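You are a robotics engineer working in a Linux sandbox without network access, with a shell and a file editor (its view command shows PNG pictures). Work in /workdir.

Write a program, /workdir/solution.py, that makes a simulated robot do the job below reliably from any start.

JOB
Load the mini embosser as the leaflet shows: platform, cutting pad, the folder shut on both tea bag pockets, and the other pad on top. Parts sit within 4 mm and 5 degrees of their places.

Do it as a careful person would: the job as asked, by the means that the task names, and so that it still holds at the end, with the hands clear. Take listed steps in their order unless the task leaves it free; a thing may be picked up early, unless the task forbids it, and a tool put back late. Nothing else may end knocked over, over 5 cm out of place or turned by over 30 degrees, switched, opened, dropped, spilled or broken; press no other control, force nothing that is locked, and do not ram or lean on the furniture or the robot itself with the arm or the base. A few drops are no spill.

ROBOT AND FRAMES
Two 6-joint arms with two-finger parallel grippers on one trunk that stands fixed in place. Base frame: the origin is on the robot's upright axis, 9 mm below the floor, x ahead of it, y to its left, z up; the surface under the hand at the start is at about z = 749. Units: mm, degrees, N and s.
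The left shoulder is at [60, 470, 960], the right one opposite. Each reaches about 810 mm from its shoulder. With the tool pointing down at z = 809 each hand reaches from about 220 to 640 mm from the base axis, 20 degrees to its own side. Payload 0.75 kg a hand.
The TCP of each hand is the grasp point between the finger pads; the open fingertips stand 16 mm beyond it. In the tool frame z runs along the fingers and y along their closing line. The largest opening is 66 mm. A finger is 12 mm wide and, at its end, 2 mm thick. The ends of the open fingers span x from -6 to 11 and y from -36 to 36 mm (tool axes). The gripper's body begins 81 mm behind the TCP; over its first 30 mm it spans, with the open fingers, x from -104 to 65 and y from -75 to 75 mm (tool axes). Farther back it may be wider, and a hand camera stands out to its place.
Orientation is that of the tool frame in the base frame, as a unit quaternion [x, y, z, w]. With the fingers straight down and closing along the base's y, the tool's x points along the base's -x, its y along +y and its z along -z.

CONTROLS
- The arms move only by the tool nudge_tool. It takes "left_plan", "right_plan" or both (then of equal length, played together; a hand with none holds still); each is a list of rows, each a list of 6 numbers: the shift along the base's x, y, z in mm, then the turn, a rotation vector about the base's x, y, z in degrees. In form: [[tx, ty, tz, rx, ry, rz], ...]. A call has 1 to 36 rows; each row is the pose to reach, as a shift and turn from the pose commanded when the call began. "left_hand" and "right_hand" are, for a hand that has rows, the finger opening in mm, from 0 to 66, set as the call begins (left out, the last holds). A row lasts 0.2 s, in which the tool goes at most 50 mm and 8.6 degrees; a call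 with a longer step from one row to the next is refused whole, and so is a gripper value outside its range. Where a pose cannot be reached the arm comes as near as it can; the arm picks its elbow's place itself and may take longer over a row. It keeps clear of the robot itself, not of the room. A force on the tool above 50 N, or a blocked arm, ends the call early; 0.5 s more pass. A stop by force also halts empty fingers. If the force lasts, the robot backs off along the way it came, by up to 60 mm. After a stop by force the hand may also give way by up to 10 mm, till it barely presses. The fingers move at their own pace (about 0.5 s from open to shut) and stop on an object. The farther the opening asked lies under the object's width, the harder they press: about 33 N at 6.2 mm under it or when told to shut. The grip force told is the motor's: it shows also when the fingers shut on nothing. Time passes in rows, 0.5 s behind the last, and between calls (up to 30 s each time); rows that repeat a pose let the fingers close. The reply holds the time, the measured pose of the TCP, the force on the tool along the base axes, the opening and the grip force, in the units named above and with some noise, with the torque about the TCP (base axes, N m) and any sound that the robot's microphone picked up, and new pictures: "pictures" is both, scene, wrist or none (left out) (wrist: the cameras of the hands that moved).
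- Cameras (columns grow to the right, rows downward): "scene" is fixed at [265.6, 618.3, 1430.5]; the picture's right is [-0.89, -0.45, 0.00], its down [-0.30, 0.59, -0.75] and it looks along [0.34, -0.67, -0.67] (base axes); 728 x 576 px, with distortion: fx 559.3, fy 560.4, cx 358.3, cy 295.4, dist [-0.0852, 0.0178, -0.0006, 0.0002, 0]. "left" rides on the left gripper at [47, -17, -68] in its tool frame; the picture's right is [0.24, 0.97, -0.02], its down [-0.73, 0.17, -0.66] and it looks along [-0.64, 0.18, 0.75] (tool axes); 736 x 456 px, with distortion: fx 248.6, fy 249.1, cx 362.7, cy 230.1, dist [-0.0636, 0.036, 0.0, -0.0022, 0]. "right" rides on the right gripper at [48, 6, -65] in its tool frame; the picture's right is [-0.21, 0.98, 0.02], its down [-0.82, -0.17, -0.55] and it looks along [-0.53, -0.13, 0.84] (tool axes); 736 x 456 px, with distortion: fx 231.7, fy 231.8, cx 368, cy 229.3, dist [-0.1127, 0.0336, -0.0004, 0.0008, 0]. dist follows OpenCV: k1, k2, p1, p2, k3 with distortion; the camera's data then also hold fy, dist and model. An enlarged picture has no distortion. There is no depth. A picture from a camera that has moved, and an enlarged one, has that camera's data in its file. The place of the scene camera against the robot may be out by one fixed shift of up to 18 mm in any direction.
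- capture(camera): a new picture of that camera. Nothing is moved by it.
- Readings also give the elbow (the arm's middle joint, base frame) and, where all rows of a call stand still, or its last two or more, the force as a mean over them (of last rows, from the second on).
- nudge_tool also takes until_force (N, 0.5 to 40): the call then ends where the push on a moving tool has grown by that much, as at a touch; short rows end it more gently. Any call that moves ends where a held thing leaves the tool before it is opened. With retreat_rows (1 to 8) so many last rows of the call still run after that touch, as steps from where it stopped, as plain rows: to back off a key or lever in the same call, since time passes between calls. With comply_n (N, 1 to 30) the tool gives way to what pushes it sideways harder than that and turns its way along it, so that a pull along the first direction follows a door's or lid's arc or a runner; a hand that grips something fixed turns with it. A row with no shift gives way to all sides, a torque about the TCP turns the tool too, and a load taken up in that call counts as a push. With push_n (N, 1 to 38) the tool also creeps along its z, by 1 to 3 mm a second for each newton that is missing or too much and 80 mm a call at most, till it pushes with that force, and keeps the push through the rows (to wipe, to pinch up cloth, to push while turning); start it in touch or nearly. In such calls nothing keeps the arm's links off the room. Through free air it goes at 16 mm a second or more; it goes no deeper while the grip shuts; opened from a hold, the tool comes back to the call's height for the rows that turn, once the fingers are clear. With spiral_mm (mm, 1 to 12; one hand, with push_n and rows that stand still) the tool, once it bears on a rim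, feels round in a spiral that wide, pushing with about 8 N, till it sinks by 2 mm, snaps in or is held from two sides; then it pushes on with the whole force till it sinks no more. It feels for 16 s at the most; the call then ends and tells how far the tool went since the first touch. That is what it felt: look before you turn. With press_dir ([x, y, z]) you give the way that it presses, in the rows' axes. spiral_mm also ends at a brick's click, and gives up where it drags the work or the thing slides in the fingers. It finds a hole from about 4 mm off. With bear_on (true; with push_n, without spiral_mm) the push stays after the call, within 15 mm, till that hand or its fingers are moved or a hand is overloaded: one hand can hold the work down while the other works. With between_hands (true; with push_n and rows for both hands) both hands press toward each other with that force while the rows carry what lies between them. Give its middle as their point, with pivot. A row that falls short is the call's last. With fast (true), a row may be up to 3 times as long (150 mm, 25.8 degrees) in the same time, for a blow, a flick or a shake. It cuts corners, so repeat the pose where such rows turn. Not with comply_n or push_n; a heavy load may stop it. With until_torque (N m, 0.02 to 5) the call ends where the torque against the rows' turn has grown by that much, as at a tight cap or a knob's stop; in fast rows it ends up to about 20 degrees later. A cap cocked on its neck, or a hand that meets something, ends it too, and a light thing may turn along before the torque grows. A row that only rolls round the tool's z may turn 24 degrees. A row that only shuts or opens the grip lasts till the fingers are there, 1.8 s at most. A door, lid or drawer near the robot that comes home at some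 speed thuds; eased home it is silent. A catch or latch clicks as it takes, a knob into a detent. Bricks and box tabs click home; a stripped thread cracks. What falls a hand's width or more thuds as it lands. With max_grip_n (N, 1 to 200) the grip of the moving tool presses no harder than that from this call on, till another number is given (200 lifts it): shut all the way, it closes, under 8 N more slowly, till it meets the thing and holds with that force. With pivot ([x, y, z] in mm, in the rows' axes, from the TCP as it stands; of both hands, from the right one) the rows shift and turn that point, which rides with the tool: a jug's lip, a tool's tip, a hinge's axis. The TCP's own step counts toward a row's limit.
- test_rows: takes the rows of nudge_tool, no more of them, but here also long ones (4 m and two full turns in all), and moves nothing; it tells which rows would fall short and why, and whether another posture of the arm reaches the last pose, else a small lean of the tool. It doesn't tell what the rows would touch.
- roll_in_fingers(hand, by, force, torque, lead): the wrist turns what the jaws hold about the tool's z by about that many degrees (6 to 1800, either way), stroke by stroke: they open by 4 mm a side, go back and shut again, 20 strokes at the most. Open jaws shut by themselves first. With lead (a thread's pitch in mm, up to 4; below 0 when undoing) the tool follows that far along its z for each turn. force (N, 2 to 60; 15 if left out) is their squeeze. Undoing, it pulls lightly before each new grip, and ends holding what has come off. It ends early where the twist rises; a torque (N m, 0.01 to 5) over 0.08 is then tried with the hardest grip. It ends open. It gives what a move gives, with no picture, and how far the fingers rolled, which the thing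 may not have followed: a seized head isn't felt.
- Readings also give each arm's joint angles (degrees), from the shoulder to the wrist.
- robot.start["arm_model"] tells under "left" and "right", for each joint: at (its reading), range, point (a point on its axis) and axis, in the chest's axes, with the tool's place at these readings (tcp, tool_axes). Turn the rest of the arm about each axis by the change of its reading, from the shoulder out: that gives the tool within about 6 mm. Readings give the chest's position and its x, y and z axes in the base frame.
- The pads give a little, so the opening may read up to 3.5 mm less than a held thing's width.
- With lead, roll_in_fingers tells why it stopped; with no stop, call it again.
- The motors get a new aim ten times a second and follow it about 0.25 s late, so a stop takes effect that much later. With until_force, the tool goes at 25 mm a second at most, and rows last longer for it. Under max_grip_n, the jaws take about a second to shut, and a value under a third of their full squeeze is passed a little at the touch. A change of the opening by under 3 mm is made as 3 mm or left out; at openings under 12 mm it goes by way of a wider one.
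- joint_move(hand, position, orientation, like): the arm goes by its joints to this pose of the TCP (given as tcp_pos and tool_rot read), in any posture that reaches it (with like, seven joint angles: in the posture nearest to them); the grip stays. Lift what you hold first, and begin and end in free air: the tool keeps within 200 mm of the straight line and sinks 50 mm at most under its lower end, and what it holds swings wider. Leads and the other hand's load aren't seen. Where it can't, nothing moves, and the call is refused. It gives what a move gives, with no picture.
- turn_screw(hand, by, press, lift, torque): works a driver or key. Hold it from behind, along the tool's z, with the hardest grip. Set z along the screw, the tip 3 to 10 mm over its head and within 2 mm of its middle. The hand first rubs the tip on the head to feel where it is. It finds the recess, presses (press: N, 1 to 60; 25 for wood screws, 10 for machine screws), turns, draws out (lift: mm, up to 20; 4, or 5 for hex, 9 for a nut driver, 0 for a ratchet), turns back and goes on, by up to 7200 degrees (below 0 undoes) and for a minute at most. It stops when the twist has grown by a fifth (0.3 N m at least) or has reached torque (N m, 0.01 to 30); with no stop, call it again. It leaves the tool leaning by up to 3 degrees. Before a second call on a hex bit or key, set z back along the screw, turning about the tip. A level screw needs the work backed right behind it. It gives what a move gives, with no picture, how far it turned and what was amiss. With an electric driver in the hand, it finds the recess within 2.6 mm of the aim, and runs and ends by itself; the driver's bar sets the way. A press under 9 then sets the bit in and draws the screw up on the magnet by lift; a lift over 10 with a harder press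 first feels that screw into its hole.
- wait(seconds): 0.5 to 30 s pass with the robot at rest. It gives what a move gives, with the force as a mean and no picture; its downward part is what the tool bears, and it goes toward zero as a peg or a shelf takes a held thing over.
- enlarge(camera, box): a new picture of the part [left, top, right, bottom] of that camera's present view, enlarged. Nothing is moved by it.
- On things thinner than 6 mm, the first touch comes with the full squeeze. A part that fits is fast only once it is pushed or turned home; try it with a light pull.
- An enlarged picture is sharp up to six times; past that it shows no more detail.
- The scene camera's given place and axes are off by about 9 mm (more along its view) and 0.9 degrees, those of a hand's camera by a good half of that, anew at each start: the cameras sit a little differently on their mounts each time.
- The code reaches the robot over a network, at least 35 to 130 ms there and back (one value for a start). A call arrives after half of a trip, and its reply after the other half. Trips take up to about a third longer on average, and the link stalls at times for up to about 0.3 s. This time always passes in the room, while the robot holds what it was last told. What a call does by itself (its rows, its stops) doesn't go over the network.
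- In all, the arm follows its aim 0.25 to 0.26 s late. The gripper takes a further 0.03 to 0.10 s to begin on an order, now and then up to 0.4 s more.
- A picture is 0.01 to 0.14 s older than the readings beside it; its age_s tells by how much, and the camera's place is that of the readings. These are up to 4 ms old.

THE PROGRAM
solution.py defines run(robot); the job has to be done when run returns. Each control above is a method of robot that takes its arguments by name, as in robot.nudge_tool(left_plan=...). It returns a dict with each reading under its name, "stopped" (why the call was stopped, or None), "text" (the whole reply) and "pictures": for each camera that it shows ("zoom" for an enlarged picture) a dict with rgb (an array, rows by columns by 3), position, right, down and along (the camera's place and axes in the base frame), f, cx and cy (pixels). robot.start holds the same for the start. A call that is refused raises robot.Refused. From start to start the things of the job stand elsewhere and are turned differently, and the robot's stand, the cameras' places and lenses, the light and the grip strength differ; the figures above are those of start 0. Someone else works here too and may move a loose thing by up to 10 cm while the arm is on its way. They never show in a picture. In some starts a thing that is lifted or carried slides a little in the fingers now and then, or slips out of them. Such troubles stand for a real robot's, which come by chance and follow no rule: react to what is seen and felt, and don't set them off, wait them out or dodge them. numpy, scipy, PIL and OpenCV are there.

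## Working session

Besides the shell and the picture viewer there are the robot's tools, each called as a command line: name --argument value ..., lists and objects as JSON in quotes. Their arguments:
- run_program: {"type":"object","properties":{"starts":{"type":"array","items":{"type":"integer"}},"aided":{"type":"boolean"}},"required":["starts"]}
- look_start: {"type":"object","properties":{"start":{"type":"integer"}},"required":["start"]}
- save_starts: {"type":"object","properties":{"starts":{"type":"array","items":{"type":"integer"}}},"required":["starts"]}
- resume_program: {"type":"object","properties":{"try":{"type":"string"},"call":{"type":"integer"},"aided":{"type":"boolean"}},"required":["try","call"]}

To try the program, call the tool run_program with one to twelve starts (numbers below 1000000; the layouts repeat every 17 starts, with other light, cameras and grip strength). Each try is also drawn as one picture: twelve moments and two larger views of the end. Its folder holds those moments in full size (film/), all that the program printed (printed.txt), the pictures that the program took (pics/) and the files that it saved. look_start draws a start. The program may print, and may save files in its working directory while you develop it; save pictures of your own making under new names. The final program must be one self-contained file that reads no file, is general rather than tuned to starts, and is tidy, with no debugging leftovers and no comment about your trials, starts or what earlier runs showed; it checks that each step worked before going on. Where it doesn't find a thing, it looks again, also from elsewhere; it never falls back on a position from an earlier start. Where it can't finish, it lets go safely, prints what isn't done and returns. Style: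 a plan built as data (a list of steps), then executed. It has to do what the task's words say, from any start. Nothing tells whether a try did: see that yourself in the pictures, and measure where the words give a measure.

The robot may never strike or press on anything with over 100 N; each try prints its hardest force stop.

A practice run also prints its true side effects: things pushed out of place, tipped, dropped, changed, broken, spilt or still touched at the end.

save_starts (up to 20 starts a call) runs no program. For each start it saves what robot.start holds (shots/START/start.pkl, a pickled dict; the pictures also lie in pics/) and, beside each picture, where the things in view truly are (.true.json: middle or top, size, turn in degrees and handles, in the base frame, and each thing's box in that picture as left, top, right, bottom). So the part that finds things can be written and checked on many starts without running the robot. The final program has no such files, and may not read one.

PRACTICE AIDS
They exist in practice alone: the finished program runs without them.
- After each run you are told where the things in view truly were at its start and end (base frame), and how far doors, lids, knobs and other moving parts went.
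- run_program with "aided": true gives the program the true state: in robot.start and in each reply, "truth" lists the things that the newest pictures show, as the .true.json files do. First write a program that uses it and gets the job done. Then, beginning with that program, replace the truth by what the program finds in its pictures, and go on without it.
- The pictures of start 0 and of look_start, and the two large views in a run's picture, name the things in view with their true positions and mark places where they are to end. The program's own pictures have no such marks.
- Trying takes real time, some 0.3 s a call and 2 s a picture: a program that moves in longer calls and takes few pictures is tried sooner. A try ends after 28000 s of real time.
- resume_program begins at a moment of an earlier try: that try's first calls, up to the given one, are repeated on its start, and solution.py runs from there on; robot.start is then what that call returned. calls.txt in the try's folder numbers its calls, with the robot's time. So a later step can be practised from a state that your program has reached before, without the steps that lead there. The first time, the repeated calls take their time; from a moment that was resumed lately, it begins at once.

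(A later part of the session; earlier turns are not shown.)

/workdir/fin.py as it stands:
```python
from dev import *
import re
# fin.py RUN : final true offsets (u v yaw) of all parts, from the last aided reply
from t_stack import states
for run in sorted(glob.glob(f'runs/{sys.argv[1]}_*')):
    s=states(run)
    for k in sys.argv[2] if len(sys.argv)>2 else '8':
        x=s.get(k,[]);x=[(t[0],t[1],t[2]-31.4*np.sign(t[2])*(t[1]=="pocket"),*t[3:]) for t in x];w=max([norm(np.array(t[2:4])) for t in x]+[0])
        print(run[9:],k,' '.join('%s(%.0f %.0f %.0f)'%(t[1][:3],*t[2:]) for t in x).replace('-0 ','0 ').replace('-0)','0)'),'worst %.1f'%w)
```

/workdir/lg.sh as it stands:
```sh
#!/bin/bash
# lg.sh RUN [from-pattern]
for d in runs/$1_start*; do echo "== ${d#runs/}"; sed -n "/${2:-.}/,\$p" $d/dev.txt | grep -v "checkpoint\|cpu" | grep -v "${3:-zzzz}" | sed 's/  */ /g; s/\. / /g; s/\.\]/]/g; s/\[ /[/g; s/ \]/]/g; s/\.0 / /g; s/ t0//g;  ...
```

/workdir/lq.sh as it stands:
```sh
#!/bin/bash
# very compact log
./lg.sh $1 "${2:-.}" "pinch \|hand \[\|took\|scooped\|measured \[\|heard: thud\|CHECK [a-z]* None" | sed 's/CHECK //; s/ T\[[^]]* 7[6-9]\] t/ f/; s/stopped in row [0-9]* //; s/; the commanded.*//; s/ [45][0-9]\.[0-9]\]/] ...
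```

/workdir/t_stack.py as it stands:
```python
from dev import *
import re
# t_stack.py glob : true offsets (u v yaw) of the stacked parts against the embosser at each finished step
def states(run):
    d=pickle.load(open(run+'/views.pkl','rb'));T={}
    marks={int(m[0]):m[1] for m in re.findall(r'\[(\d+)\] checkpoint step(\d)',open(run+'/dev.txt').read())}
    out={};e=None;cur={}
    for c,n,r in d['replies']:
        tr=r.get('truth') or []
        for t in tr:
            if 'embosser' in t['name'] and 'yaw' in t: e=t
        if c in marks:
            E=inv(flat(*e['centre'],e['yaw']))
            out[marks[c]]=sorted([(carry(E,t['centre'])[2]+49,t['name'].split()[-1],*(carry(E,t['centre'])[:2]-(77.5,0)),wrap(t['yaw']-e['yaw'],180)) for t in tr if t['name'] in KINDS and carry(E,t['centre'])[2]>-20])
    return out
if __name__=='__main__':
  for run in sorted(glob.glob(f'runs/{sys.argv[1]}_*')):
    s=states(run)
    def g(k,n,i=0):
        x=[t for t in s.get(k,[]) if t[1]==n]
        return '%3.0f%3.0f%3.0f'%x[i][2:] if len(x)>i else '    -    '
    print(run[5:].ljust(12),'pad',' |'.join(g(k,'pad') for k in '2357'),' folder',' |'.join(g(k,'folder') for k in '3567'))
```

run_program --starts '[100]' --aided true

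```text
start 100: the program ran to its end; ended at 603 s after 249 calls; force stops 0; side effects: none; picture: runs/085_start100/film.png
truly, at the start (base frame, mm): mini platform middle [622.0, -311.0, 757.0], turned -168.0 degrees; mini cutting pad middle [475.0, -256.0, 762.0], turned -90.0 degrees; mini embossing folder middle [347.0, 195.0, 763.0], turned 106.0 degrees; small tea bag pocket middle [358.0, 37.0, 761.0], turned -84.0 degrees; small tea bag pocket middle [356.0, -52.0, 759.0], turned -75.0 degrees; mini cutting pad middle [372.0, -258.0, 762.0], turned -88.0 degrees; mini folder flap middle [293.0, 179.0, 763.0], turned to 180.0 degrees (shut 0.0, open 180.0); grey project board middle [469.0, -36.0, 750.0], turned -89.0 degrees; mini crank middle [522.0, 56.0, 816.0], turned to -0.0 degrees (shut 0.0, open 360.0); mini embosser middle [543.0, 27.0, 799.0], turned -89.0 degrees
truly, at the end (base frame, mm): mini platform middle [543.0, -50.0, 787.0], turned -89.0 degrees; mini cutting pad middle [543.0, -50.0, 795.0], turned -89.0 degrees; mini embossing folder middle [542.0, -51.0, 798.0], turned -89.0 degrees; small tea bag pocket middle [544.0, -82.0, 800.0], turned -88.0 degrees; small tea bag pocket middle [543.0, -19.0, 800.0], turned -89.0 degrees; mini cutting pad middle [543.0, -51.0, 804.0], turned -89.0 degrees; mini folder flap middle [542.0, -51.0, 801.0], turned to -0.0 degrees (shut 0.0, open 180.0); grey project board middle [469.0, -36.0, 750.0], turned -89.0 degrees; mini crank middle [522.0, 56.0, 816.0], turned to -0.3 degrees (shut 0.0, open 360.0); mini embosser middle [543.0, 27.0, 799.0], turned -89.0 degrees; leaflet middle [773.0, -14.0, 871.0], turned -80.0 degrees
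truly, parts that move: mini folder flap turns from 0 (shut) to 180 (open) degrees: 180 at the start, -0 to 180 on the way, -0 at the end; mini crank turns from 0 (shut) to 360 (open) degrees: -0 at the start, -0.3 to -0 on the way, -0.3 at the end; mini roller turns from 0 (shut) to 360 (open) degrees: -0 at the start, -0.3 to -0 on the way, -0.3 at the end
```

```bash
cd /workdir && ./lq.sh 085; python3 fin.py 085 8
```

```text
== 085_start100|[28] slid [-232.7 -126.8 15.1] -164.8 [-11] T[-244 -87 13] -165 |[43] slid|[92] platform [15.3 74.4] 0.1 T[15 75] 0 |[112] pad [14 75.5] 0 T[14 75] 0 |[155] folder [15.8 74.6] 0.4 T[16 74] 0 f 89.8 |[176] pocket [-17 74.5] 0.6 T[-17 74] 0 f 89.8 |[197] pocket [45.7 73.9] 0.7 T[46 74] 0 f 89.8 |[209] shut folder [16.4 75.4] 0.4 T[16 75] 0 |[225] shut folder [16.9 73.9] 0.4 T[16 73] 0 |[225] misfit [1.1 -0.9 -0.1] 0.54 0.21|[248] pad [15.5 74.5] -0.8 T[16 74] 0 T[16 73] 0 |
start100 8 pla(-1 -1 0) pad(-1 -1 0) fol(0 -2 0) poc(0 -1 0) poc(0 -1 1) pad(0 -1 0) worst 2.4
```

```bash
cd /workdir && cp -r src bak/src085; ls runs/085_start100; cat runs/085_start100/printed.txt | head -5
```

```text
calls.txt
dev.txt
film
film.png
pics
printed.txt
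solution.py
step1.bench
step1.ckpt
step2.bench
step2.ckpt
step3.bench
step3.ckpt
step4.bench
step4.ckpt
step5.bench
step5.ckpt
step6.bench
step6.ckpt
step7.bench
step7.ckpt
step8.bench
step8.ckpt
views.pkl
```

run_program --starts '[102,105,108,112,103,104,111,113,114,115,116,117]' --aided true

```text
start 102: the program ran to its end; ended at 750 s after 324 calls; force stops 0; side effects: none; picture: runs/086_start102/film.png
truly, at the start (base frame, mm): mini platform middle [603.0, -328.0, 768.0], turned 96.0 degrees; mini cutting pad middle [505.0, -263.0, 772.0], turned -89.0 degrees; mini embossing folder middle [374.0, 188.0, 774.0], turned 93.0 degrees; small tea bag pocket middle [384.0, 29.0, 771.0], turned -83.0 degrees; small tea bag pocket middle [387.0, -86.0, 771.0], turned -91.0 degrees; mini cutting pad middle [402.0, -266.0, 772.0], turned -88.0 degrees; mini folder flap middle [317.0, 185.0, 774.0], turned to 180.0 degrees (shut 0.0, open 180.0); mini crank middle [548.0, 50.0, 827.0], turned to -0.0 degrees (shut 0.0, open 360.0); mini embosser middle [570.0, 21.0, 810.0], turned -88.0 degrees; mini roller middle [569.0, 44.0, 780.0], turned to -0.0 degrees (shut 0.0, open 360.0); grey project board middle [496.0, -43.0, 761.0], turned -88.0 degrees
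truly, at the end (base frame, mm): mini platform middle [572.0, -56.0, 798.0], turned -88.0 degrees; mini cutting pad middle [572.0, -58.0, 806.0], turned -87.0 degrees; mini embossing folder middle [571.0, -55.0, 808.0], turned -90.0 degrees; small tea bag pocket middle [573.0, -24.0, 810.0], turned -87.0 degrees; small tea bag pocket middle [571.0, -89.0, 810.0], turned -87.0 degrees; mini cutting pad middle [571.0, -57.0, 815.0], turned -88.0 degrees; mini folder flap middle [571.0, -55.0, 812.0], turned to -0.0 degrees (shut 0.0, open 180.0); grey project board middle [496.0, -43.0, 761.0], turned -88.0 degrees; mini crank middle [548.0, 50.0, 827.0], turned to -0.3 degrees (shut 0.0, open 360.0); mini embosser middle [570.0, 21.0, 810.0], turned -88.0 degrees
truly, parts that move: mini folder flap turns from 0 (shut) to 180 (open) degrees: 180 at the start, -0 to 180 on the way, -0 at the end; mini crank turns from 0 (shut) to 360 (open) degrees: -0 at the start, -0.3 to -0 on the way, -0.3 at the end; mini roller turns from 0 (shut) to 360 (open) degrees: -0 at the start, -0.3 to -0 on the way, -0.3 at the end

start 105: the program ran to its end; ended at 577 s after 256 calls; force stops 0; side effects: none; picture: runs/086_start105/film.png
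truly, at the start (base frame, mm): mini platform middle [569.0, -313.0, 755.0], turned 99.0 degrees; mini cutting pad middle [479.0, -320.0, 760.0], turned -88.0 degrees; mini embossing folder middle [339.0, 125.0, 761.0], turned 92.0 degrees; small tea bag pocket middle [349.0, -32.0, 759.0], turned -82.0 degrees; small tea bag pocket middle [356.0, -147.0, 759.0], turned -90.0 degrees; mini cutting pad middle [376.0, -326.0, 760.0], turned -86.0 degrees; mini folder flap middle [282.0, 123.0, 761.0], turned to 180.0 degrees (shut 0.0, open 180.0); mini crank middle [512.0, -6.0, 814.0], turned to -0.0 degrees (shut 0.0, open 360.0); mini embosser middle [535.0, -34.0, 797.0], turned -87.0 degrees; mini roller middle [533.0, -12.0, 767.0], turned to -0.0 degrees (shut 0.0, open 360.0); grey project board middle [463.0, -101.0, 748.0], turned -87.0 degrees
truly, at the end (base frame, mm): mini platform middle [538.0, -112.0, 785.0], turned -87.0 degrees; mini cutting pad middle [537.0, -111.0, 793.0], turned -87.0 degrees; mini embossing folder middle [539.0, -111.0, 796.0], turned -87.0 degrees; small tea bag pocket middle [536.0, -78.0, 797.0], turned -87.0 degrees; small tea bag pocket middle [540.0, -142.0, 797.0], turned -86.0 degrees; mini cutting pad middle [538.0, -111.0, 802.0], turned -86.0 degrees; mini folder flap middle [539.0, -111.0, 799.0], turned to -0.0 degrees (shut 0.0, open 180.0); grey project board middle [463.0, -101.0, 748.0], turned -87.0 degrees; mini crank middle [512.0, -6.0, 814.0], turned to -0.2 degrees (shut 0.0, open 360.0); mini embosser middle [534.0, -34.0, 797.0], turned -87.0 degrees; mini roller middle [533.0, -12.0, 767.0], turned to -0.2 degrees (shut 0.0, open 360.0)
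truly, parts that move: mini folder flap turns from 0 (shut) to 180 (open) degrees: 180 at the start, -0 to 180 on the way, -0 at the end; mini crank turns from 0 (shut) to 360 (open) degrees: -0 at the start, -0.2 to -0 on the way, -0.2 at the end; mini roller turns from 0 (shut) to 360 (open) degrees: -0 at the start, -0.2 to -0 on the way, -0.2 at the end

start 108: the program ran to its end; ended at 515 s after 227 calls; force stops 0; side effects: none; picture: runs/086_start108/film.png
truly, at the start (base frame, mm): mini platform middle [502.0, -410.0, 758.0], turned 81.0 degrees; mini cutting pad middle [417.0, -393.0, 763.0], turned -97.0 degrees; mini embossing folder middle [351.0, 73.0, 764.0], turned 84.0 degrees; small tea bag pocket middle [336.0, -88.0, 762.0], turned -91.0 degrees; small tea bag pocket middle [324.0, -202.0, 762.0], turned -99.0 degrees; mini cutting pad middle [315.0, -382.0, 763.0], turned -95.0 degrees; mini folder flap middle [295.0, 78.0, 764.0], turned to 180.0 degrees (shut 0.0, open 180.0); mini crank middle [501.0, -88.0, 817.0], turned to -0.0 degrees (shut 0.0, open 360.0); grey project board middle [437.0, -174.0, 751.0], turned -96.0 degrees; mini embosser middle [518.0, -120.0, 800.0], turned -96.0 degrees; mini roller middle [521.0, -97.0, 770.0], turned to -0.0 degrees (shut 0.0, open 360.0)
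truly, at the end (base frame, mm): mini platform middle [511.0, -197.0, 788.0], turned -96.0 degrees; mini cutting pad middle [510.0, -199.0, 796.0], turned -97.0 degrees; mini embossing folder middle [511.0, -197.0, 799.0], turned -96.0 degrees; small tea bag pocket middle [515.0, -165.0, 800.0], turned -93.0 degrees; small tea bag pocket middle [508.0, -227.0, 800.0], turned -94.0 degrees; mini cutting pad middle [509.0, -198.0, 805.0], turned -96.0 degrees; mini folder flap middle [511.0, -197.0, 802.0], turned to -0.0 degrees (shut 0.0, open 180.0); grey project board middle [437.0, -174.0, 751.0], turned -96.0 degrees; mini crank middle [501.0, -88.0, 817.0], turned to -0.2 degrees (shut 0.0, open 360.0); mini embosser middle [518.0, -120.0, 800.0], turned -96.0 degrees; mini roller middle [521.0, -97.0, 770.0], turned to -0.2 degrees (shut 0.0, open 360.0)
truly, parts that move: mini folder flap turns from 0 (shut) to 180 (open) degrees: 180 at the start, -0 to 180 on the way, -0 at the end; mini crank turns from 0 (shut) to 360 (open) degrees: -0 at the start, -0.2 to -0 on the way, -0.2 at the end; mini roller turns from 0 (shut) to 360 (open) degrees: -0 at the start, -0.2 to -0 on the way, -0.2 at the end

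start 112: the program ran to its end; ended at 671 s after 298 calls; force stops 0; side effects: none; picture: runs/086_start112/film.png
truly, at the start (base frame, mm): mini platform middle [619.0, -229.0, 758.0], turned 84.0 degrees; mini cutting pad middle [526.0, -232.0, 763.0], turned -86.0 degrees; mini embossing folder middle [374.0, 211.0, 765.0], turned 86.0 degrees; small tea bag pocket middle [389.0, 53.0, 762.0], turned -80.0 degrees; small tea bag pocket middle [398.0, -62.0, 762.0], turned -88.0 degrees; mini cutting pad middle [423.0, -241.0, 763.0], turned -84.0 degrees; grey project board middle [505.0, -13.0, 751.0], turned -85.0 degrees; mini folder flap middle [317.0, 215.0, 765.0], turned to 180.0 degrees (shut 0.0, open 180.0); mini crank middle [551.0, 83.0, 818.0], turned to -0.0 degrees (shut 0.0, open 360.0); mini embosser middle [574.0, 55.0, 800.0], turned -85.0 degrees; mini roller middle [572.0, 78.0, 771.0], turned to -0.0 degrees (shut 0.0, open 360.0)
truly, at the end (base frame, mm): mini platform middle [581.0, -21.0, 788.0], turned -85.0 degrees; mini cutting pad middle [581.0, -23.0, 796.0], turned -85.0 degrees; mini embossing folder middle [583.0, -22.0, 799.0], turned -86.0 degrees; small tea bag pocket middle [581.0, -51.0, 801.0], turned -91.0 degrees; small tea bag pocket middle [581.0, 11.0, 801.0], turned -86.0 degrees; mini cutting pad middle [580.0, -21.0, 805.0], turned -85.0 degrees; mini folder flap middle [583.0, -22.0, 803.0], turned to -0.0 degrees (shut 0.0, open 180.0); grey project board middle [505.0, -13.0, 751.0], turned -85.0 degrees; mini crank middle [551.0, 83.0, 818.0], turned to -0.3 degrees (shut 0.0, open 360.0); mini embosser middle [574.0, 55.0, 800.0], turned -85.0 degrees; leaflet middle [787.0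, 131.0, 872.0], turned -89.0 degrees
truly, parts that move: mini folder flap turns from 0 (shut) to 180 (open) degrees: 180 at the start, -0 to 180 on the way, -0 at the end; mini crank turns from 0 (shut) to 360 (open) degrees: -0 at the start, -0.3 to -0 on the way, -0.3 at the end; mini roller turns from 0 (shut) to 360 (open) degrees: -0 at the start, -0.3 to -0 on the way, -0.3 at the end

start 103: the program ran to its end; ended at 464 s after 193 calls; force stops 0; side effects: none; picture: runs/086_start103/film.png
truly, at the start (base frame, mm): mini platform middle [488.0, -397.0, 752.0], turned -93.0 degrees; mini cutting pad middle [387.0, -361.0, 757.0], turned -94.0 degrees; mini embossing folder middle [292.0, 102.0, 758.0], turned -89.0 degrees; small tea bag pocket middle [291.0, -60.0, 756.0], turned -88.0 degrees; small tea bag pocket middle [284.0, -175.0, 756.0], turned -96.0 degrees; mini cutting pad middle [284.0, -355.0, 757.0], turned -92.0 degrees; mini crank middle [455.0, -53.0, 811.0], turned to -0.0 degrees (shut 0.0, open 360.0); mini folder flap middle [349.0, 103.0, 758.0], turned to 180.0 degrees (shut 0.0, open 180.0); mini embosser middle [475.0, -83.0, 794.0], turned -93.0 degrees; mini roller middle [476.0, -61.0, 764.0], turned to -0.0 degrees (shut 0.0, open 360.0); grey project board middle [396.0, -141.0, 745.0], turned -93.0 degrees; leaflet middle [700.0, -87.0, 866.0], turned -103.0 degrees
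truly, at the end (base frame, mm): mini platform middle [469.0, -161.0, 782.0], turned -93.0 degrees; mini cutting pad middle [470.0, -160.0, 790.0], turned -92.0 degrees; mini embossing folder middle [470.0, -161.0, 793.0], turned -93.0 degrees; small tea bag pocket middle [472.0, -131.0, 794.0], turned -94.0 degrees; small tea bag pocket middle [468.0, -192.0, 794.0], turned -90.0 degrees; mini cutting pad middle [471.0, -161.0, 799.0], turned -93.0 degrees; mini folder flap middle [470.0, -161.0, 796.0], turned to -0.0 degrees (shut 0.0, open 180.0); grey project board middle [396.0, -141.0, 745.0], turned -93.0 degrees; mini crank middle [455.0, -53.0, 811.0], turned to -0.1 degrees (shut 0.0, open 360.0); mini embosser middle [475.0, -83.0, 794.0], turned -93.0 degrees; mini roller middle [476.0, -61.0, 764.0], turned to -0.1 degrees (shut 0.0, open 360.0)
truly, parts that move: mini crank turns from 0 (shut) to 360 (open) degrees: -0 at the start, -0.1 to -0 on the way, -0.1 at the end; mini folder flap turns from 0 (shut) to 180 (open) degrees: 180 at the start, -0 to 180 on the way, -0 at the end; mini roller turns from 0 (shut) to 360 (open) degrees: -0 at the start, -0.1 to -0 on the way, -0.1 at the end

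start 104: the program ran to its end; ended at 559 s after 248 calls; force stops 0; side effects: none; picture: runs/086_start104/film.png
truly, at the start (base frame, mm): mini platform middle [612.0, -231.0, 758.0], turned 86.0 degrees; mini cutting pad middle [499.0, -276.0, 763.0], turned -84.0 degrees; mini embossing folder middle [332.0, 167.0, 764.0], turned 94.0 degrees; small tea bag pocket middle [353.0, 5.0, 762.0], turned -78.0 degrees; small tea bag pocket middle [366.0, -110.0, 762.0], turned -86.0 degrees; mini cutting pad middle [397.0, -287.0, 763.0], turned -82.0 degrees; mini folder flap middle [275.0, 163.0, 764.0], turned to 180.0 degrees (shut 0.0, open 180.0); mini crank middle [514.0, 40.0, 818.0], turned to -0.0 degrees (shut 0.0, open 360.0); mini embosser middle [538.0, 13.0, 800.0], turned -83.0 degrees; grey project board middle [471.0, -57.0, 751.0], turned -83.0 degrees
truly, at the end (base frame, mm): mini platform middle [547.0, -65.0, 788.0], turned -84.0 degrees; mini cutting pad middle [547.0, -64.0, 796.0], turned -83.0 degrees; mini embossing folder middle [546.0, -63.0, 799.0], turned -84.0 degrees; small tea bag pocket middle [550.0, -97.0, 801.0], turned -85.0 degrees; small tea bag pocket middle [544.0, -30.0, 801.0], turned -83.0 degrees; mini cutting pad middle [548.0, -63.0, 805.0], turned -83.0 degrees; mini folder flap middle [546.0, -63.0, 803.0], turned to -0.0 degrees (shut 0.0, open 180.0); grey project board middle [471.0, -57.0, 751.0], turned -83.0 degrees; mini crank middle [514.0, 40.0, 818.0], turned to -0.3 degrees (shut 0.0, open 360.0); mini embosser middle [538.0, 13.0, 800.0], turned -83.0 degrees; mini roller middle [536.0, 36.0, 771.0], turned to -0.3 degrees (shut 0.0, open 360.0); leaflet middle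 [745.0, -4.0, 872.0], turned -81.0 degrees
truly, parts that move: mini folder flap turns from 0 (shut) to 180 (open) degrees: 180 at the start, -0 to 180 on the way, -0 at the end; mini crank turns from 0 (shut) to 360 (open) degrees: -0 at the start, -0.3 to -0 on the way, -0.3 at the end; mini roller turns from 0 (shut) to 360 (open) degrees: -0 at the start, -0.3 to -0 on the way, -0.3 at the end

start 111: the program ran to its end; ended at 524 s after 227 calls; force stops 0; side effects: none; picture: runs/086_start111/film.png
truly, at the start (base frame, mm): mini platform middle [518.0, -455.0, 760.0], turned -59.0 degrees; mini cutting pad middle [405.0, -338.0, 765.0], turned -97.0 degrees; mini embossing folder middle [333.0, 125.0, 767.0], turned -99.0 degrees; small tea bag pocket middle [323.0, -33.0, 764.0], turned -91.0 degrees; small tea bag pocket middle [312.0, -147.0, 764.0], turned -99.0 degrees; mini cutting pad middle [303.0, -327.0, 765.0], turned -95.0 degrees; mini crank middle [488.0, -33.0, 820.0], turned to -0.0 degrees (shut 0.0, open 360.0); mini folder flap middle [389.0, 116.0, 767.0], turned to 180.0 degrees (shut 0.0, open 180.0); mini embosser middle [506.0, -64.0, 803.0], turned -96.0 degrees; mini roller middle [508.0, -42.0, 773.0], turned to -0.0 degrees (shut 0.0, open 360.0); grey project board middle [425.0, -119.0, 754.0], turned -96.0 degrees; leaflet middle [732.0, -68.0, 874.0], turned -88.0 degrees
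truly, at the end (base frame, mm): mini platform middle [498.0, -142.0, 790.0], turned -96.0 degrees; mini cutting pad middle [499.0, -139.0, 799.0], turned -96.0 degrees; mini embossing folder middle [497.0, -141.0, 801.0], turned -94.0 degrees; small tea bag pocket middle [500.0, -111.0, 803.0], turned -98.0 degrees; small tea bag pocket middle [495.0, -173.0, 803.0], turned -95.0 degrees; mini cutting pad middle [498.0, -140.0, 807.0], turned -96.0 degrees; mini folder flap middle [497.0, -141.0, 805.0], turned to -0.0 degrees (shut 0.0, open 180.0); grey project board middle [425.0, -119.0, 754.0], turned -96.0 degrees; mini crank middle [488.0, -33.0, 820.0], turned to -0.2 degrees (shut 0.0, open 360.0); mini embosser middle [506.0, -64.0, 803.0], turned -96.0 degrees; mini roller middle [508.0, -42.0, 773.0], turned to -0.2 degrees (shut 0.0, open 360.0)
truly, parts that move: mini crank turns from 0 (shut) to 360 (open) degrees: -0 at the start, -0.2 to -0 on the way, -0.2 at the end; mini folder flap turns from 0 (shut) to 180 (open) degrees: 180 at the start, -0 to 180 on the way, -0 at the end; mini roller turns from 0 (shut) to 360 (open) degrees: -0 at the start, -0.2 to -0 on the way, -0.2 at the end

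start 113: the program ran to its end; ended at 564 s after 234 calls; force stops 0; side effects: none; picture: runs/086_start113/film.png
truly, at the start (base frame, mm): mini platform middle [534.0, -356.0, 752.0], turned 89.0 degrees; mini cutting pad middle [450.0, -351.0, 757.0], turned -94.0 degrees; mini embossing folder middle [359.0, 108.0, 759.0], turned 96.0 degrees; small tea bag pocket middle [354.0, -50.0, 756.0], turned -88.0 degrees; small tea bag pocket middle [347.0, -165.0, 756.0], turned -96.0 degrees; mini cutting pad middle [347.0, -345.0, 757.0], turned -92.0 degrees; grey project board middle [460.0, -131.0, 745.0], turned -93.0 degrees; mini folder flap middle [303.0, 102.0, 759.0], turned to 180.0 degrees (shut 0.0, open 180.0); mini crank middle [519.0, -42.0, 812.0], turned to -0.0 degrees (shut 0.0, open 360.0); mini embosser middle [538.0, -73.0, 794.0], turned -93.0 degrees; mini roller middle [539.0, -50.0, 765.0], turned to -0.0 degrees (shut 0.0, open 360.0); leaflet middle [762.0, -123.0, 866.0], turned -101.0 degrees
truly, at the end (base frame, mm): mini platform middle [532.0, -150.0, 782.0], turned -93.0 degrees; mini cutting pad middle [533.0, -151.0, 799.0], turned -93.0 degrees; mini embossing folder middle [533.0, -149.0, 793.0], turned -94.0 degrees; small tea bag pocket middle [533.0, -181.0, 795.0], turned -92.0 degrees; small tea bag pocket middle [537.0, -119.0, 795.0], turned -92.0 degrees; mini cutting pad middle [532.0, -150.0, 790.0], turned -93.0 degrees; mini folder flap middle [533.0, -149.0, 797.0], turned to -0.0 degrees (shut 0.0, open 180.0); grey project board middle [460.0, -131.0, 745.0], turned -93.0 degrees; mini crank middle [519.0, -42.0, 812.0], turned to -0.2 degrees (shut 0.0, open 360.0); mini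 embosser middle [538.0, -73.0, 794.0], turned -93.0 degrees; leaflet middle [762.0, -123.0, 866.0], turned -101.0 degrees
truly, parts that move: mini folder flap turns from 0 (shut) to 180 (open) degrees: 180 at the start, -0 to 180 on the way, -0 at the end; mini crank turns from 0 (shut) to 360 (open) degrees: -0 at the start, -0.2 to -0 on the way, -0.2 at the end; mini roller turns from 0 (shut) to 360 (open) degrees: -0 at the start, -0.2 to -0 on the way, -0.2 at the end

start 114: the program ran to its end; ended at 509 s after 225 calls; force stops 0; side effects: none; picture: runs/086_start114/film.png
truly, at the start (base frame, mm): mini platform middle [595.0, -225.0, 763.0], turned 81.0 degrees; mini cutting pad middle [506.0, -286.0, 768.0], turned -86.0 degrees; mini embossing folder middle [349.0, 158.0, 769.0], turned -85.0 degrees; small tea bag pocket middle [368.0, -1.0, 767.0], turned -80.0 degrees; small tea bag pocket middle [378.0, -116.0, 767.0], turned -88.0 degrees; mini cutting pad middle [403.0, -294.0, 768.0], turned -84.0 degrees; mini folder flap middle [405.0, 162.0, 769.0], turned to 180.0 degrees (shut 0.0, open 180.0); mini crank middle [530.0, 29.0, 822.0], turned to -0.0 degrees (shut 0.0, open 360.0); mini embosser middle [554.0, 2.0, 805.0], turned -85.0 degrees; mini roller middle [552.0, 24.0, 775.0], turned to -0.0 degrees (shut 0.0, open 360.0); grey project board middle [484.0, -67.0, 756.0], turned -85.0 degrees
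truly, at the end (base frame, mm): mini platform middle [558.0, -77.0, 793.0], turned -85.0 degrees; mini cutting pad middle [567.0, -81.0, 801.0], turned -93.0 degrees; mini embossing folder middle [561.0, -82.0, 804.0], turned -85.0 degrees; small tea bag pocket middle [598.0, -116.0, 805.0], turned -35.0 degrees; small tea bag pocket middle [590.0, -37.0, 805.0], turned -127.0 degrees; mini cutting pad middle [403.0, -294.0, 768.0], turned -84.0 degrees; mini folder flap middle [561.0, -82.0, 807.0], turned to -0.0 degrees (shut 0.0, open 180.0); grey project board middle [484.0, -67.0, 756.0], turned -85.0 degrees; mini crank middle [530.0, 29.0, 822.0], turned to -0.2 degrees (shut 0.0, open 360.0); mini embosser middle [553.0, 2.0, 805.0], turned -85.0 degrees; mini roller middle [551.0, 24.0, 775.0], turned to -0.2 degrees (shut 0.0, open 360.0); leaflet middle [787.0, -2.0, 877.0], turned -80.0 degrees
truly, parts that move: mini folder flap turns from 0 (shut) to 180 (open) degrees: 180 at the start, -0 to 180 on the way, -0 at the end; mini crank turns from 0 (shut) to 360 (open) degrees: -0 at the start, -0.2 to -0 on the way, -0.2 at the end; mini roller turns from 0 (shut) to 360 (open) degrees: -0 at the start, -0.2 to -0 on the way, -0.2 at the end

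start 115: the program ran to its end; ended at 539 s after 254 calls; force stops 0; side effects: none; picture: runs/086_start115/film.png
truly, at the start (base frame, mm): mini platform middle [577.0, -267.0, 762.0], turned 83.0 degrees; mini cutting pad middle [485.0, -269.0, 767.0], turned -94.0 degrees; mini embossing folder middle [390.0, 195.0, 769.0], turned -102.0 degrees; small tea bag pocket middle [390.0, 32.0, 766.0], turned -88.0 degrees; small tea bag pocket middle [383.0, -82.0, 766.0], turned -96.0 degrees; mini cutting pad middle [382.0, -263.0, 767.0], turned -92.0 degrees; grey project board middle [495.0, -49.0, 755.0], turned -93.0 degrees; mini folder flap middle [446.0, 183.0, 769.0], turned to 180.0 degrees (shut 0.0, open 180.0); mini crank middle [554.0, 40.0, 822.0], turned to -0.0 degrees (shut 0.0, open 360.0); mini embosser middle [573.0, 9.0, 804.0], turned -93.0 degrees; mini roller middle [575.0, 32.0, 775.0], turned to -0.0 degrees (shut 0.0, open 360.0)
truly, at the end (base frame, mm): mini platform middle [569.0, -70.0, 792.0], turned -93.0 degrees; mini cutting pad middle [569.0, -69.0, 809.0], turned -93.0 degrees; mini embossing folder middle [568.0, -68.0, 803.0], turned -93.0 degrees; small tea bag pocket middle [568.0, -99.0, 805.0], turned -94.0 degrees; small tea bag pocket middle [572.0, -36.0, 805.0], turned -92.0 degrees; mini cutting pad middle [569.0, -68.0, 800.0], turned -94.0 degrees; mini folder flap middle [568.0, -68.0, 807.0], turned to -0.0 degrees (shut 0.0, open 180.0); grey project board middle [495.0, -49.0, 755.0], turned -93.0 degrees; mini crank middle [554.0, 40.0, 822.0], turned to -0.2 degrees (shut 0.0, open 360.0); mini embosser middle [573.0, 9.0, 804.0], turned -93.0 degrees; leaflet middle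 [771.0, -25.0, 876.0], turned -96.0 degrees
truly, parts that move: mini folder flap turns from 0 (shut) to 180 (open) degrees: 180 at the start, -0 to 180 on the way, -0 at the end; mini crank turns from 0 (shut) to 360 (open) degrees: -0 at the start, -0.2 to -0 on the way, -0.2 at the end; mini roller turns from 0 (shut) to 360 (open) degrees: -0 at the start, -0.2 to -0 on the way, -0.2 at the end

start 116: the program ran to its end; ended at 593 s after 228 calls; force stops 0; side effects: none; picture: runs/086_start116/film.png
truly, at the start (base frame, mm): mini platform middle [557.0, -350.0, 751.0], turned 80.0 degrees; mini cutting pad middle [452.0, -316.0, 756.0], turned -97.0 degrees; mini embossing folder middle [378.0, 143.0, 757.0], turned 99.0 degrees; small tea bag pocket middle [370.0, -11.0, 755.0], turned -91.0 degrees; small tea bag pocket middle [358.0, -126.0, 755.0], turned -99.0 degrees; mini cutting pad middle [350.0, -306.0, 756.0], turned -95.0 degrees; mini folder flap middle [322.0, 134.0, 757.0], turned to 180.0 degrees (shut 0.0, open 180.0); mini crank middle [535.0, -11.0, 810.0], turned to -0.0 degrees (shut 0.0, open 360.0); mini embosser middle [553.0, -43.0, 793.0], turned -96.0 degrees; mini roller middle [555.0, -20.0, 763.0], turned to -0.0 degrees (shut 0.0, open 360.0); grey project board middle [472.0, -97.0, 744.0], turned -96.0 degrees; leaflet middle [757.0, -172.0, 865.0], turned -98.0 degrees
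truly, at the end (base frame, mm): mini platform middle [544.0, -120.0, 781.0], turned -96.0 degrees; mini cutting pad middle [452.0, -316.0, 756.0], turned -97.0 degrees; mini embossing folder middle [545.0, -114.0, 792.0], turned -96.0 degrees; small tea bag pocket middle [547.0, -133.0, 794.0], turned -103.0 degrees; mini cutting pad middle [545.0, -116.0, 789.0], turned -96.0 degrees; grey project board middle [472.0, -97.0, 744.0], turned -96.0 degrees; mini crank middle [535.0, -11.0, 810.0], turned to -0.2 degrees (shut 0.0, open 360.0); mini embosser middle [553.0, -42.0, 793.0], turned -96.0 degrees; leaflet middle [757.0, -172.0, 865.0], turned -98.0 degrees
truly, parts that move: mini folder flap turns from 0 (shut) to 180 (open) degrees: 180 at the start, 89.4 to 180 on the way, 92.2 at the end; mini crank turns from 0 (shut) to 360 (open) degrees: -0 at the start, -0.2 to -0 on the way, -0.2 at the end; mini roller turns from 0 (shut) to 360 (open) degrees: -0 at the start, -0.2 to -0 on the way, -0.2 at the end

start 117: the program ran to its end; ended at 744 s after 331 calls; force stops 0; side effects: none; picture: runs/086_start117/film.png
truly, at the start (base frame, mm): mini platform middle [622.0, -311.0, 757.0], turned -168.0 degrees; mini cutting pad middle [475.0, -256.0, 762.0], turned -90.0 degrees; mini embossing folder middle [348.0, 195.0, 763.0], turned 106.0 degrees; small tea bag pocket middle [358.0, 37.0, 761.0], turned -84.0 degrees; small tea bag pocket middle [360.0, -78.0, 761.0], turned -92.0 degrees; mini cutting pad middle [372.0, -258.0, 762.0], turned -88.0 degrees; mini folder flap middle [293.0, 179.0, 763.0], turned to 180.0 degrees (shut 0.0, open 180.0); mini crank middle [522.0, 56.0, 816.0], turned to -0.0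 degrees (shut 0.0, open 360.0); mini embosser middle [543.0, 27.0, 799.0], turned -89.0 degrees; mini roller middle [543.0, 50.0, 769.0], turned to -0.0 degrees (shut 0.0, open 360.0); grey project board middle [469.0, -36.0, 750.0], turned -89.0 degrees
truly, at the end (base frame, mm): mini platform middle [544.0, -50.0, 787.0], turned -90.0 degrees; mini cutting pad middle [544.0, -50.0, 795.0], turned -90.0 degrees; mini embossing folder middle [542.0, -51.0, 798.0], turned -90.0 degrees; small tea bag pocket middle [543.0, -79.0, 800.0], turned -88.0 degrees; small tea bag pocket middle [544.0, -16.0, 800.0], turned -87.0 degrees; mini cutting pad middle [544.0, -50.0, 804.0], turned -89.0 degrees; mini folder flap middle [542.0, -51.0, 801.0], turned to -0.0 degrees (shut 0.0, open 180.0); grey project board middle [469.0, -36.0, 750.0], turned -89.0 degrees; mini crank middle [522.0, 56.0, 816.0], turned to -0.5 degrees (shut 0.0, open 360.0); mini embosser middle [543.0, 27.0, 799.0], turned -89.0 degrees; leaflet middle [773.0, -15.0, 871.0], turned -81.0 degrees
truly, parts that move: mini folder flap turns from 0 (shut) to 180 (open) degrees: 180 at the start, -0 to 180 on the way, -0 at the end; mini crank turns from 0 (shut) to 360 (open) degrees: -0 at the start, -0.5 to -0 on the way, -0.5 at the end; mini roller turns from 0 (shut) to 360 (open) degrees: -0 at the start, -0.5 to -0 on the way, -0.5 at the end
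```

```bash
cd /workdir && python3 fin.py 086 8; grep -H "PRINT\|!! [^N]" runs/086*/dev.txt | cut -c10-170
```

```text
start102 8 pla(0 -1 0) pad(2 -1 1) fol(-2 -2 -2) poc(-1 1 1) poc(1 -3 1) pad(0 -2 0) worst 3.0
start103 8 pla(1 -2 0) pad(0 -1 1) fol(1 -1 0) poc(2 0 -1) poc(0 -1 3) pad(1 0 0) worst 2.0
start104 8 pla(1 -1 -1) pad(0 0 0) fol(-1 -1 -1) poc(-3 1 0) poc(2 -1 -2) pad(-1 1 0) worst 2.8
start105 8 pla(1 0 0) pad(0 -1 0) fol(0 1 0) poc(-2 0 0) poc(-1 0 1) pad(0 0 1) worst 2.1
start108 8 pla(0 1 0) pad(2 0 -1) fol(0 1 0) poc(-1 2 3) poc(-1 1 2) pad(1 -1 0) worst 2.0
start111 8 pla(1 0 0) pad(-2 1 0) fol(0 -1 2) poc(1 -1 -2) poc(1 0 1) pad(-1 0 0) worst 2.3
start112 8 pla(-1 0 0) pad(1 0 0) fol(0 2 -1) poc(-2 3 -1) poc(-3 -2 -6) pad(-1 -1 0) worst 3.5
start113 8 pla(0 -2 0) pad(0 -2 0) fol(-1 -1 -1) poc(0 1 1) poc(-1 1 1) pad(1 -1 0) worst 2.0
start114 8  worst 0.0
start115 8 pla(2 0 0) pad(0 0 -1) fol(0 -1 0) poc(-1 1 1) poc(-1 1 -1) pad(1 0 0) worst 1.8
start116 8  worst 0.0
start117 8 pla(0 0 -1) pad(0 0 -1) fol(0 -2 -1) poc(-3 0 2) poc(-3 -2 1) pad(0 0 0) worst 3.5
start102/dev.txt:[91] !! stopped in row 11 (right hand): the held thing left the tool; the commanded pose is now the measured one []
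start102/dev.txt:[91] PRINT a cutting pad on the platform: the right arm did not get there: stopped in row 11 (right hand): the held thing left the tool; the com
start108/dev.txt:[85] !! stopped in row 2 (right hand): the held thing left the tool; the commanded pose is now the measured one []
start108/dev.txt:[210] !! stopped in row 2 (right hand): the held thing left the tool; the commanded pose is now the measured one []
start114/dev.txt:[78] PRINT a cutting pad on the platform: the fingers do not hold the cutting pad
start114/dev.txt:[224] PRINT Stopped, as the pockets no longer show in the folder. Not done: the layers squared up; the pockets trimmed to their places; the othe
start116/dev.txt:[219] PRINT the inner pocket in the folder: no pocket is to be seen
start116/dev.txt:[227] PRINT Stopped, as the embosser is not to be seen. Not done: the inner pocket in the folder; the outer pocket in the folder; the folder shu
start117/dev.txt:[79] PRINT the platform on the embosser's bed: the platform lies where it cannot be taken
```

```bash
cd /workdir && wc -l src/*.py && ./lq.sh 086_start112 | tail -60
```

```text
    41 src/a2_const.py
    18 src/a_head.py
   100 src/b_geom.py
    94 src/c_view.py
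    67 src/d2_edges.py
   196 src/d_grid.py
    54 src/e_kin.py
   111 src/f_calib.py
   276 src/g_arm.py
   323 src/h_parts.py
   190 src/i_bench.py
   338 src/j_carry.py
   180 src/k_folder.py
   188 src/l_plan.py
  2176 total

== 086_start112_start*|sed: can't read runs/086_start112_start*/dev.txt: No such file or directory
```

```bash
cd /workdir && cat src/l_plan.py
```

```text
# ---------------------------------------------------------------- the plan

TOLERANCE = (4.0, 5.0)      # of a part's place and of its turn
FLAP_FOOT = 1.2     # by how much the upright flap draws the base's outline toward itself
ON_THE_FLAP = pose((0, -.7, 4))     # from the open folder's frame, which takes in its hinge, to the shut one's
JAWS_PLAY = 1.2     # that is left to the folder when the layers are squared up
PAST_THE_FLAP = (20, 26, 32)    # from how far toward the robot the open folder is looked at


def see_part(bench, step, before, after):
    """An opaque part's pose if it lies level on the stack."""
    kind, place = step.kind, step.place
    guesses = [place, *Chart([after], place[:3, 3], (90, 60)).candidates(kind, 3)]
    fits = [fit_part([after], kind, guess, (4, 4, .2, 0, 0, 4, 0), (9, 5, 3), faint=kind.green) for guess in guesses]
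    for frame, score in sorted(fits, key=lambda fit: -fit[1]):
        distinct = score > .6 if kind.green else score > .4 and end_contrast([after], kind, frame) > .2
        frame = identify([after], kind, frame) if distinct else None
        if frame is not None and all(norm(between(frame, other)[:2]) > 20 for other in bench.laid[kind]):
            return frame
    return None


def see_layer(bench, step, before, after):
    return new_layer(before, after, step.kind, step.place)


def see_open_folder(bench, step, before, after):
    """The base's pose if it lies on the stack; the flap has to stand and veil what is behind it."""
    folder = new_layer(before, after, FOLDER, step.place) if bench.flap_up else None
    if folder is None:
        return None
    if change(before, after, flap_pose(folder, 90) @ pose((0, 3, 0)), 62, 25) < .07:
        raise Trouble("the folder's flap does not stand open")
    off = between(step.place, shifted(folder, v=-FLAP_FOOT))
    return moved(step.place, off - np.clip(off * (.15, .4, 0, 0, 0, .5), -.8, .8))     # the hand is as sure as this look


def misfit(bench, least_along=-np.inf):
    """How the folder and its pockets lie as a whole against their places.

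    Gives the shift whose undoing would leave them the widest margins, and how much of the tolerance
    the worst of them takes up now and then.
    """
    frames = bench.laid[FOLDER] + bench.laid[POCKET]
    places = np.array([FOLDER_PLACE, INNER_PLACE, OUTER_PLACE][:len(frames)])
    offsets = np.array([between(place, frame)[[0, 1, 5]] for place, frame in zip(places, frames)])
    steps = np.vstack([(0, 0, 0), offsets.mean(0) + np.mgrid[-4:4:41j, -4:4:41j, -4:4:41j].reshape(3, -1).T])
    steps[:, 0] = steps[:, 0].clip(least_along)
    left = offsets - steps[:, None]
    left[..., 1] -= np.radians(steps[:, 2:]) * (places[:, 0, 3] - STACK_U)
    shares = np.c_[norm(left[..., :2]) / TOLERANCE[0], np.abs(left[..., 2]) / TOLERANCE[1]]
    best = (shares ** 6).sum(1).argmin()
    whole = POCKETS_PLACE @ flat(*steps[best, :2], 0, steps[best, 2]) @ inv(POCKETS_PLACE)
    return whole, shares[0].max(), shares[best].max()


def follow_folder(bench, view):
    """Notes whether the flap lies on the pockets, and where they show the folder to have got to."""
    way, green = veiled_pockets(view, POCKETS_PLACE, bench.laid[POCKET])
    if green < .05:
        raise Trouble("the pockets no longer show in the folder")
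    bench.flap_up = green > .3
    bench.note_shift(way)


def see_shut_folder(bench, step, before, after):
    follow_folder(bench, after)
    return None if bench.flap_up else bench.laid[FOLDER][0] @ ON_THE_FLAP


def trim_folder(bench):
    """Slides the squared folder till it and its pockets lie well within their tolerance.

    The pockets show how it moves; the fingers that touch it tell better where its edges are.
    """
    across = between(FOLDER_PLACE, bench.laid[FOLDER][0])[1]
    bench.laid[FOLDER] = [shifted(bench.laid[FOLDER][0], v=np.clip(across, -JAWS_PLAY, JAWS_PLAY) - across)]
    for _ in range(5):
        (by_pushes, now, then), (by_any_means, _, at_best), left = misfit(bench, 0), misfit(bench), None
        lying, pushed, dragged = (bench.bed @ inv(way) @ bench.laid[FOLDER][0] @ ON_THE_FLAP
                                  for way in (np.eye(4), by_pushes, by_any_means))
        if then > max(.9, at_best + .1):
            drag(bench, bench.right, lying, between(lying, dragged)[:2], LIGHTLY)
        elif now < max(.7, then + .08) or (left := push_home(bench, SHUT_FOLDER, lying, pushed)) is None:
            break
        follow_folder(bench, bench.inspect())
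        if bench.flap_up:
            raise Trouble("the folder has come open")
        if left is not None:
            folder = bench.laid[FOLDER][0]
            bench.laid[FOLDER] = [moved(folder, .7 * between(folder, inv(bench.bed) @ left @ inv(ON_THE_FLAP)))]
    if misfit(bench)[1] > 1:
        print("The pockets could not be brought wholly within their tolerance.")


def slide_pocket(bench, step, lying):
    """Slides a pocket to its place and notes how far the slippery folder has come along."""
    slide(bench, step, lying)
    place, was = inv(bench.bed) @ step.place, inv(bench.bed) @ lying
    folder, slid = bench.laid[FOLDER][0], place @ inv(was)
    pockets = [place, *(way @ pocket for pocket in bench.laid[POCKET] for way in (np.eye(4), slid))]
    seen = new_layer(bench.looks[FOLDER][0], bench.inspect(PAST_THE_FLAP), FOLDER, FOLDER_PLACE, pockets)
    if seen is not None:
        came, whole = (between(folder, other)[[0, 1, 5]] for other in (shifted(seen, v=-FLAP_FOOT), slid @ folder))
        if came @ whole > whole @ whole / 2:
            bench.note_shift(slid)


def work_at(bench, step):
    """Works at one step till a look at the stack shows it done."""
    before, lying, searches, mends = bench.inspect(step.rolls), None, 0, 0
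    bench.looks[step.kind].append(before)
    if step.kind is POCKET:
        step = step._replace(place=moved(step.place, .5 * between(step.place, misfit(bench)[0] @ step.place)))
    for _ in range(10):
        on_board = step._replace(place=bench.bed @ step.place)
        try:
            if lying is None:
                step.act(bench, on_board)
            else:
                mends += 1
                step.mend(bench, on_board, bench.bed @ lying)
        except Trouble as trouble:
            print(f"{step.what}: {trouble}")
            searches += isinstance(trouble, Missing)
            bench.let_go(step.kind)
            bench.inspect()
        lying = step.check(bench, step, before, bench.inspect(step.rolls))
        if lying is not None:
            off = between(step.place, lying)[[0, 1, 5]] / step.leeway
            if max(norm(off[:2]), abs(off[2])) < 1 + .06 * mends:
                bench.note_laid(step.kind, lying)
                return
        elif searches > 1:
            break
    raise Trouble("it did not work in several attempts")


class Chore(NamedTuple):
    """A step that gets the bench ready."""
    what: str
    carry_out: Callable


class Step(NamedTuple):
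    """A step that builds up the stack."""
    what: str
    kind: Kind
    place: np.ndarray       # of the part's top, in the embosser's frame
    act: Callable
    check: Callable         # gives the part's pose on the stack, or None
    mend: Callable          # takes it from there to its place
    leeway: tuple = (2.3, 2.3, 3.4)     # along and across in mm, and in degrees
    rolls: tuple = FROM_ABOVE      # from how far toward the robot the check may look

    def carry_out(self, bench):
        work_at(bench, self)


PLATFORM_PLACE = flat(STACK_U, BED_V, 43.7)
FOLDER_PLACE = flat(STACK_U, BED_V + .7, 48.7)
INNER_PLACE, POCKETS_PLACE, OUTER_PLACE = (flat(STACK_U + along, BED_V, 49.7) for along in (-31.4, 0, 31.4))
SHUT_PLACE = FOLDER_PLACE @ ON_THE_FLAP
PLAN = [
    Chore("a look round the board", Bench.survey),
    Chore("the folder made safe from tipping", steady_folder),
    Step("the platform on the embosser's bed", PLATFORM, PLATFORM_PLACE, lay, see_part, lay),
    Step("a cutting pad on the platform", PAD, flat(STACK_U, BED_V, 46.7), lay, see_layer, slide, (2.8, 3.6, 3.4)),
    Step("the open folder on the pad", FOLDER, FOLDER_PLACE, lay_folder, see_open_folder, slide, (3, 3.5, 6), PAST_THE_FLAP),
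    Step("the inner pocket in the folder", POCKET, INNER_PLACE, lay, see_part, slide_pocket, (4.4, 4.4, 7)),
    Step("the outer pocket in the folder", POCKET, OUTER_PLACE, lay, see_part, slide_pocket, (4.6, 4.6, 7)),
    Step("the folder shut", SHUT_FOLDER, SHUT_PLACE, shut_flap, see_shut_folder, slide, (7, 4.5, 5)),
    Step("the layers squared up", SHUT_FOLDER, SHUT_PLACE, square_up, see_shut_folder, slide, (7, 4.5, 5)),
    Chore("the pockets trimmed to their places", trim_folder),
    Step("the other pad on top", PAD, flat(STACK_U, BED_V, 55.7), lay, see_layer, slide, (2.9, 2.9, 3.4)),
]


def run(robot):
    bench, steps = Bench(robot), list(PLAN)
    try:
        while steps:
            steps[0].carry_out(bench)
            steps.pop(0)
    except Trouble as trouble:
        print(f"Stopped, as {trouble}. Not done: {'; '.join(step.what for step in steps)}.")
    bench.park(bench.right)
```

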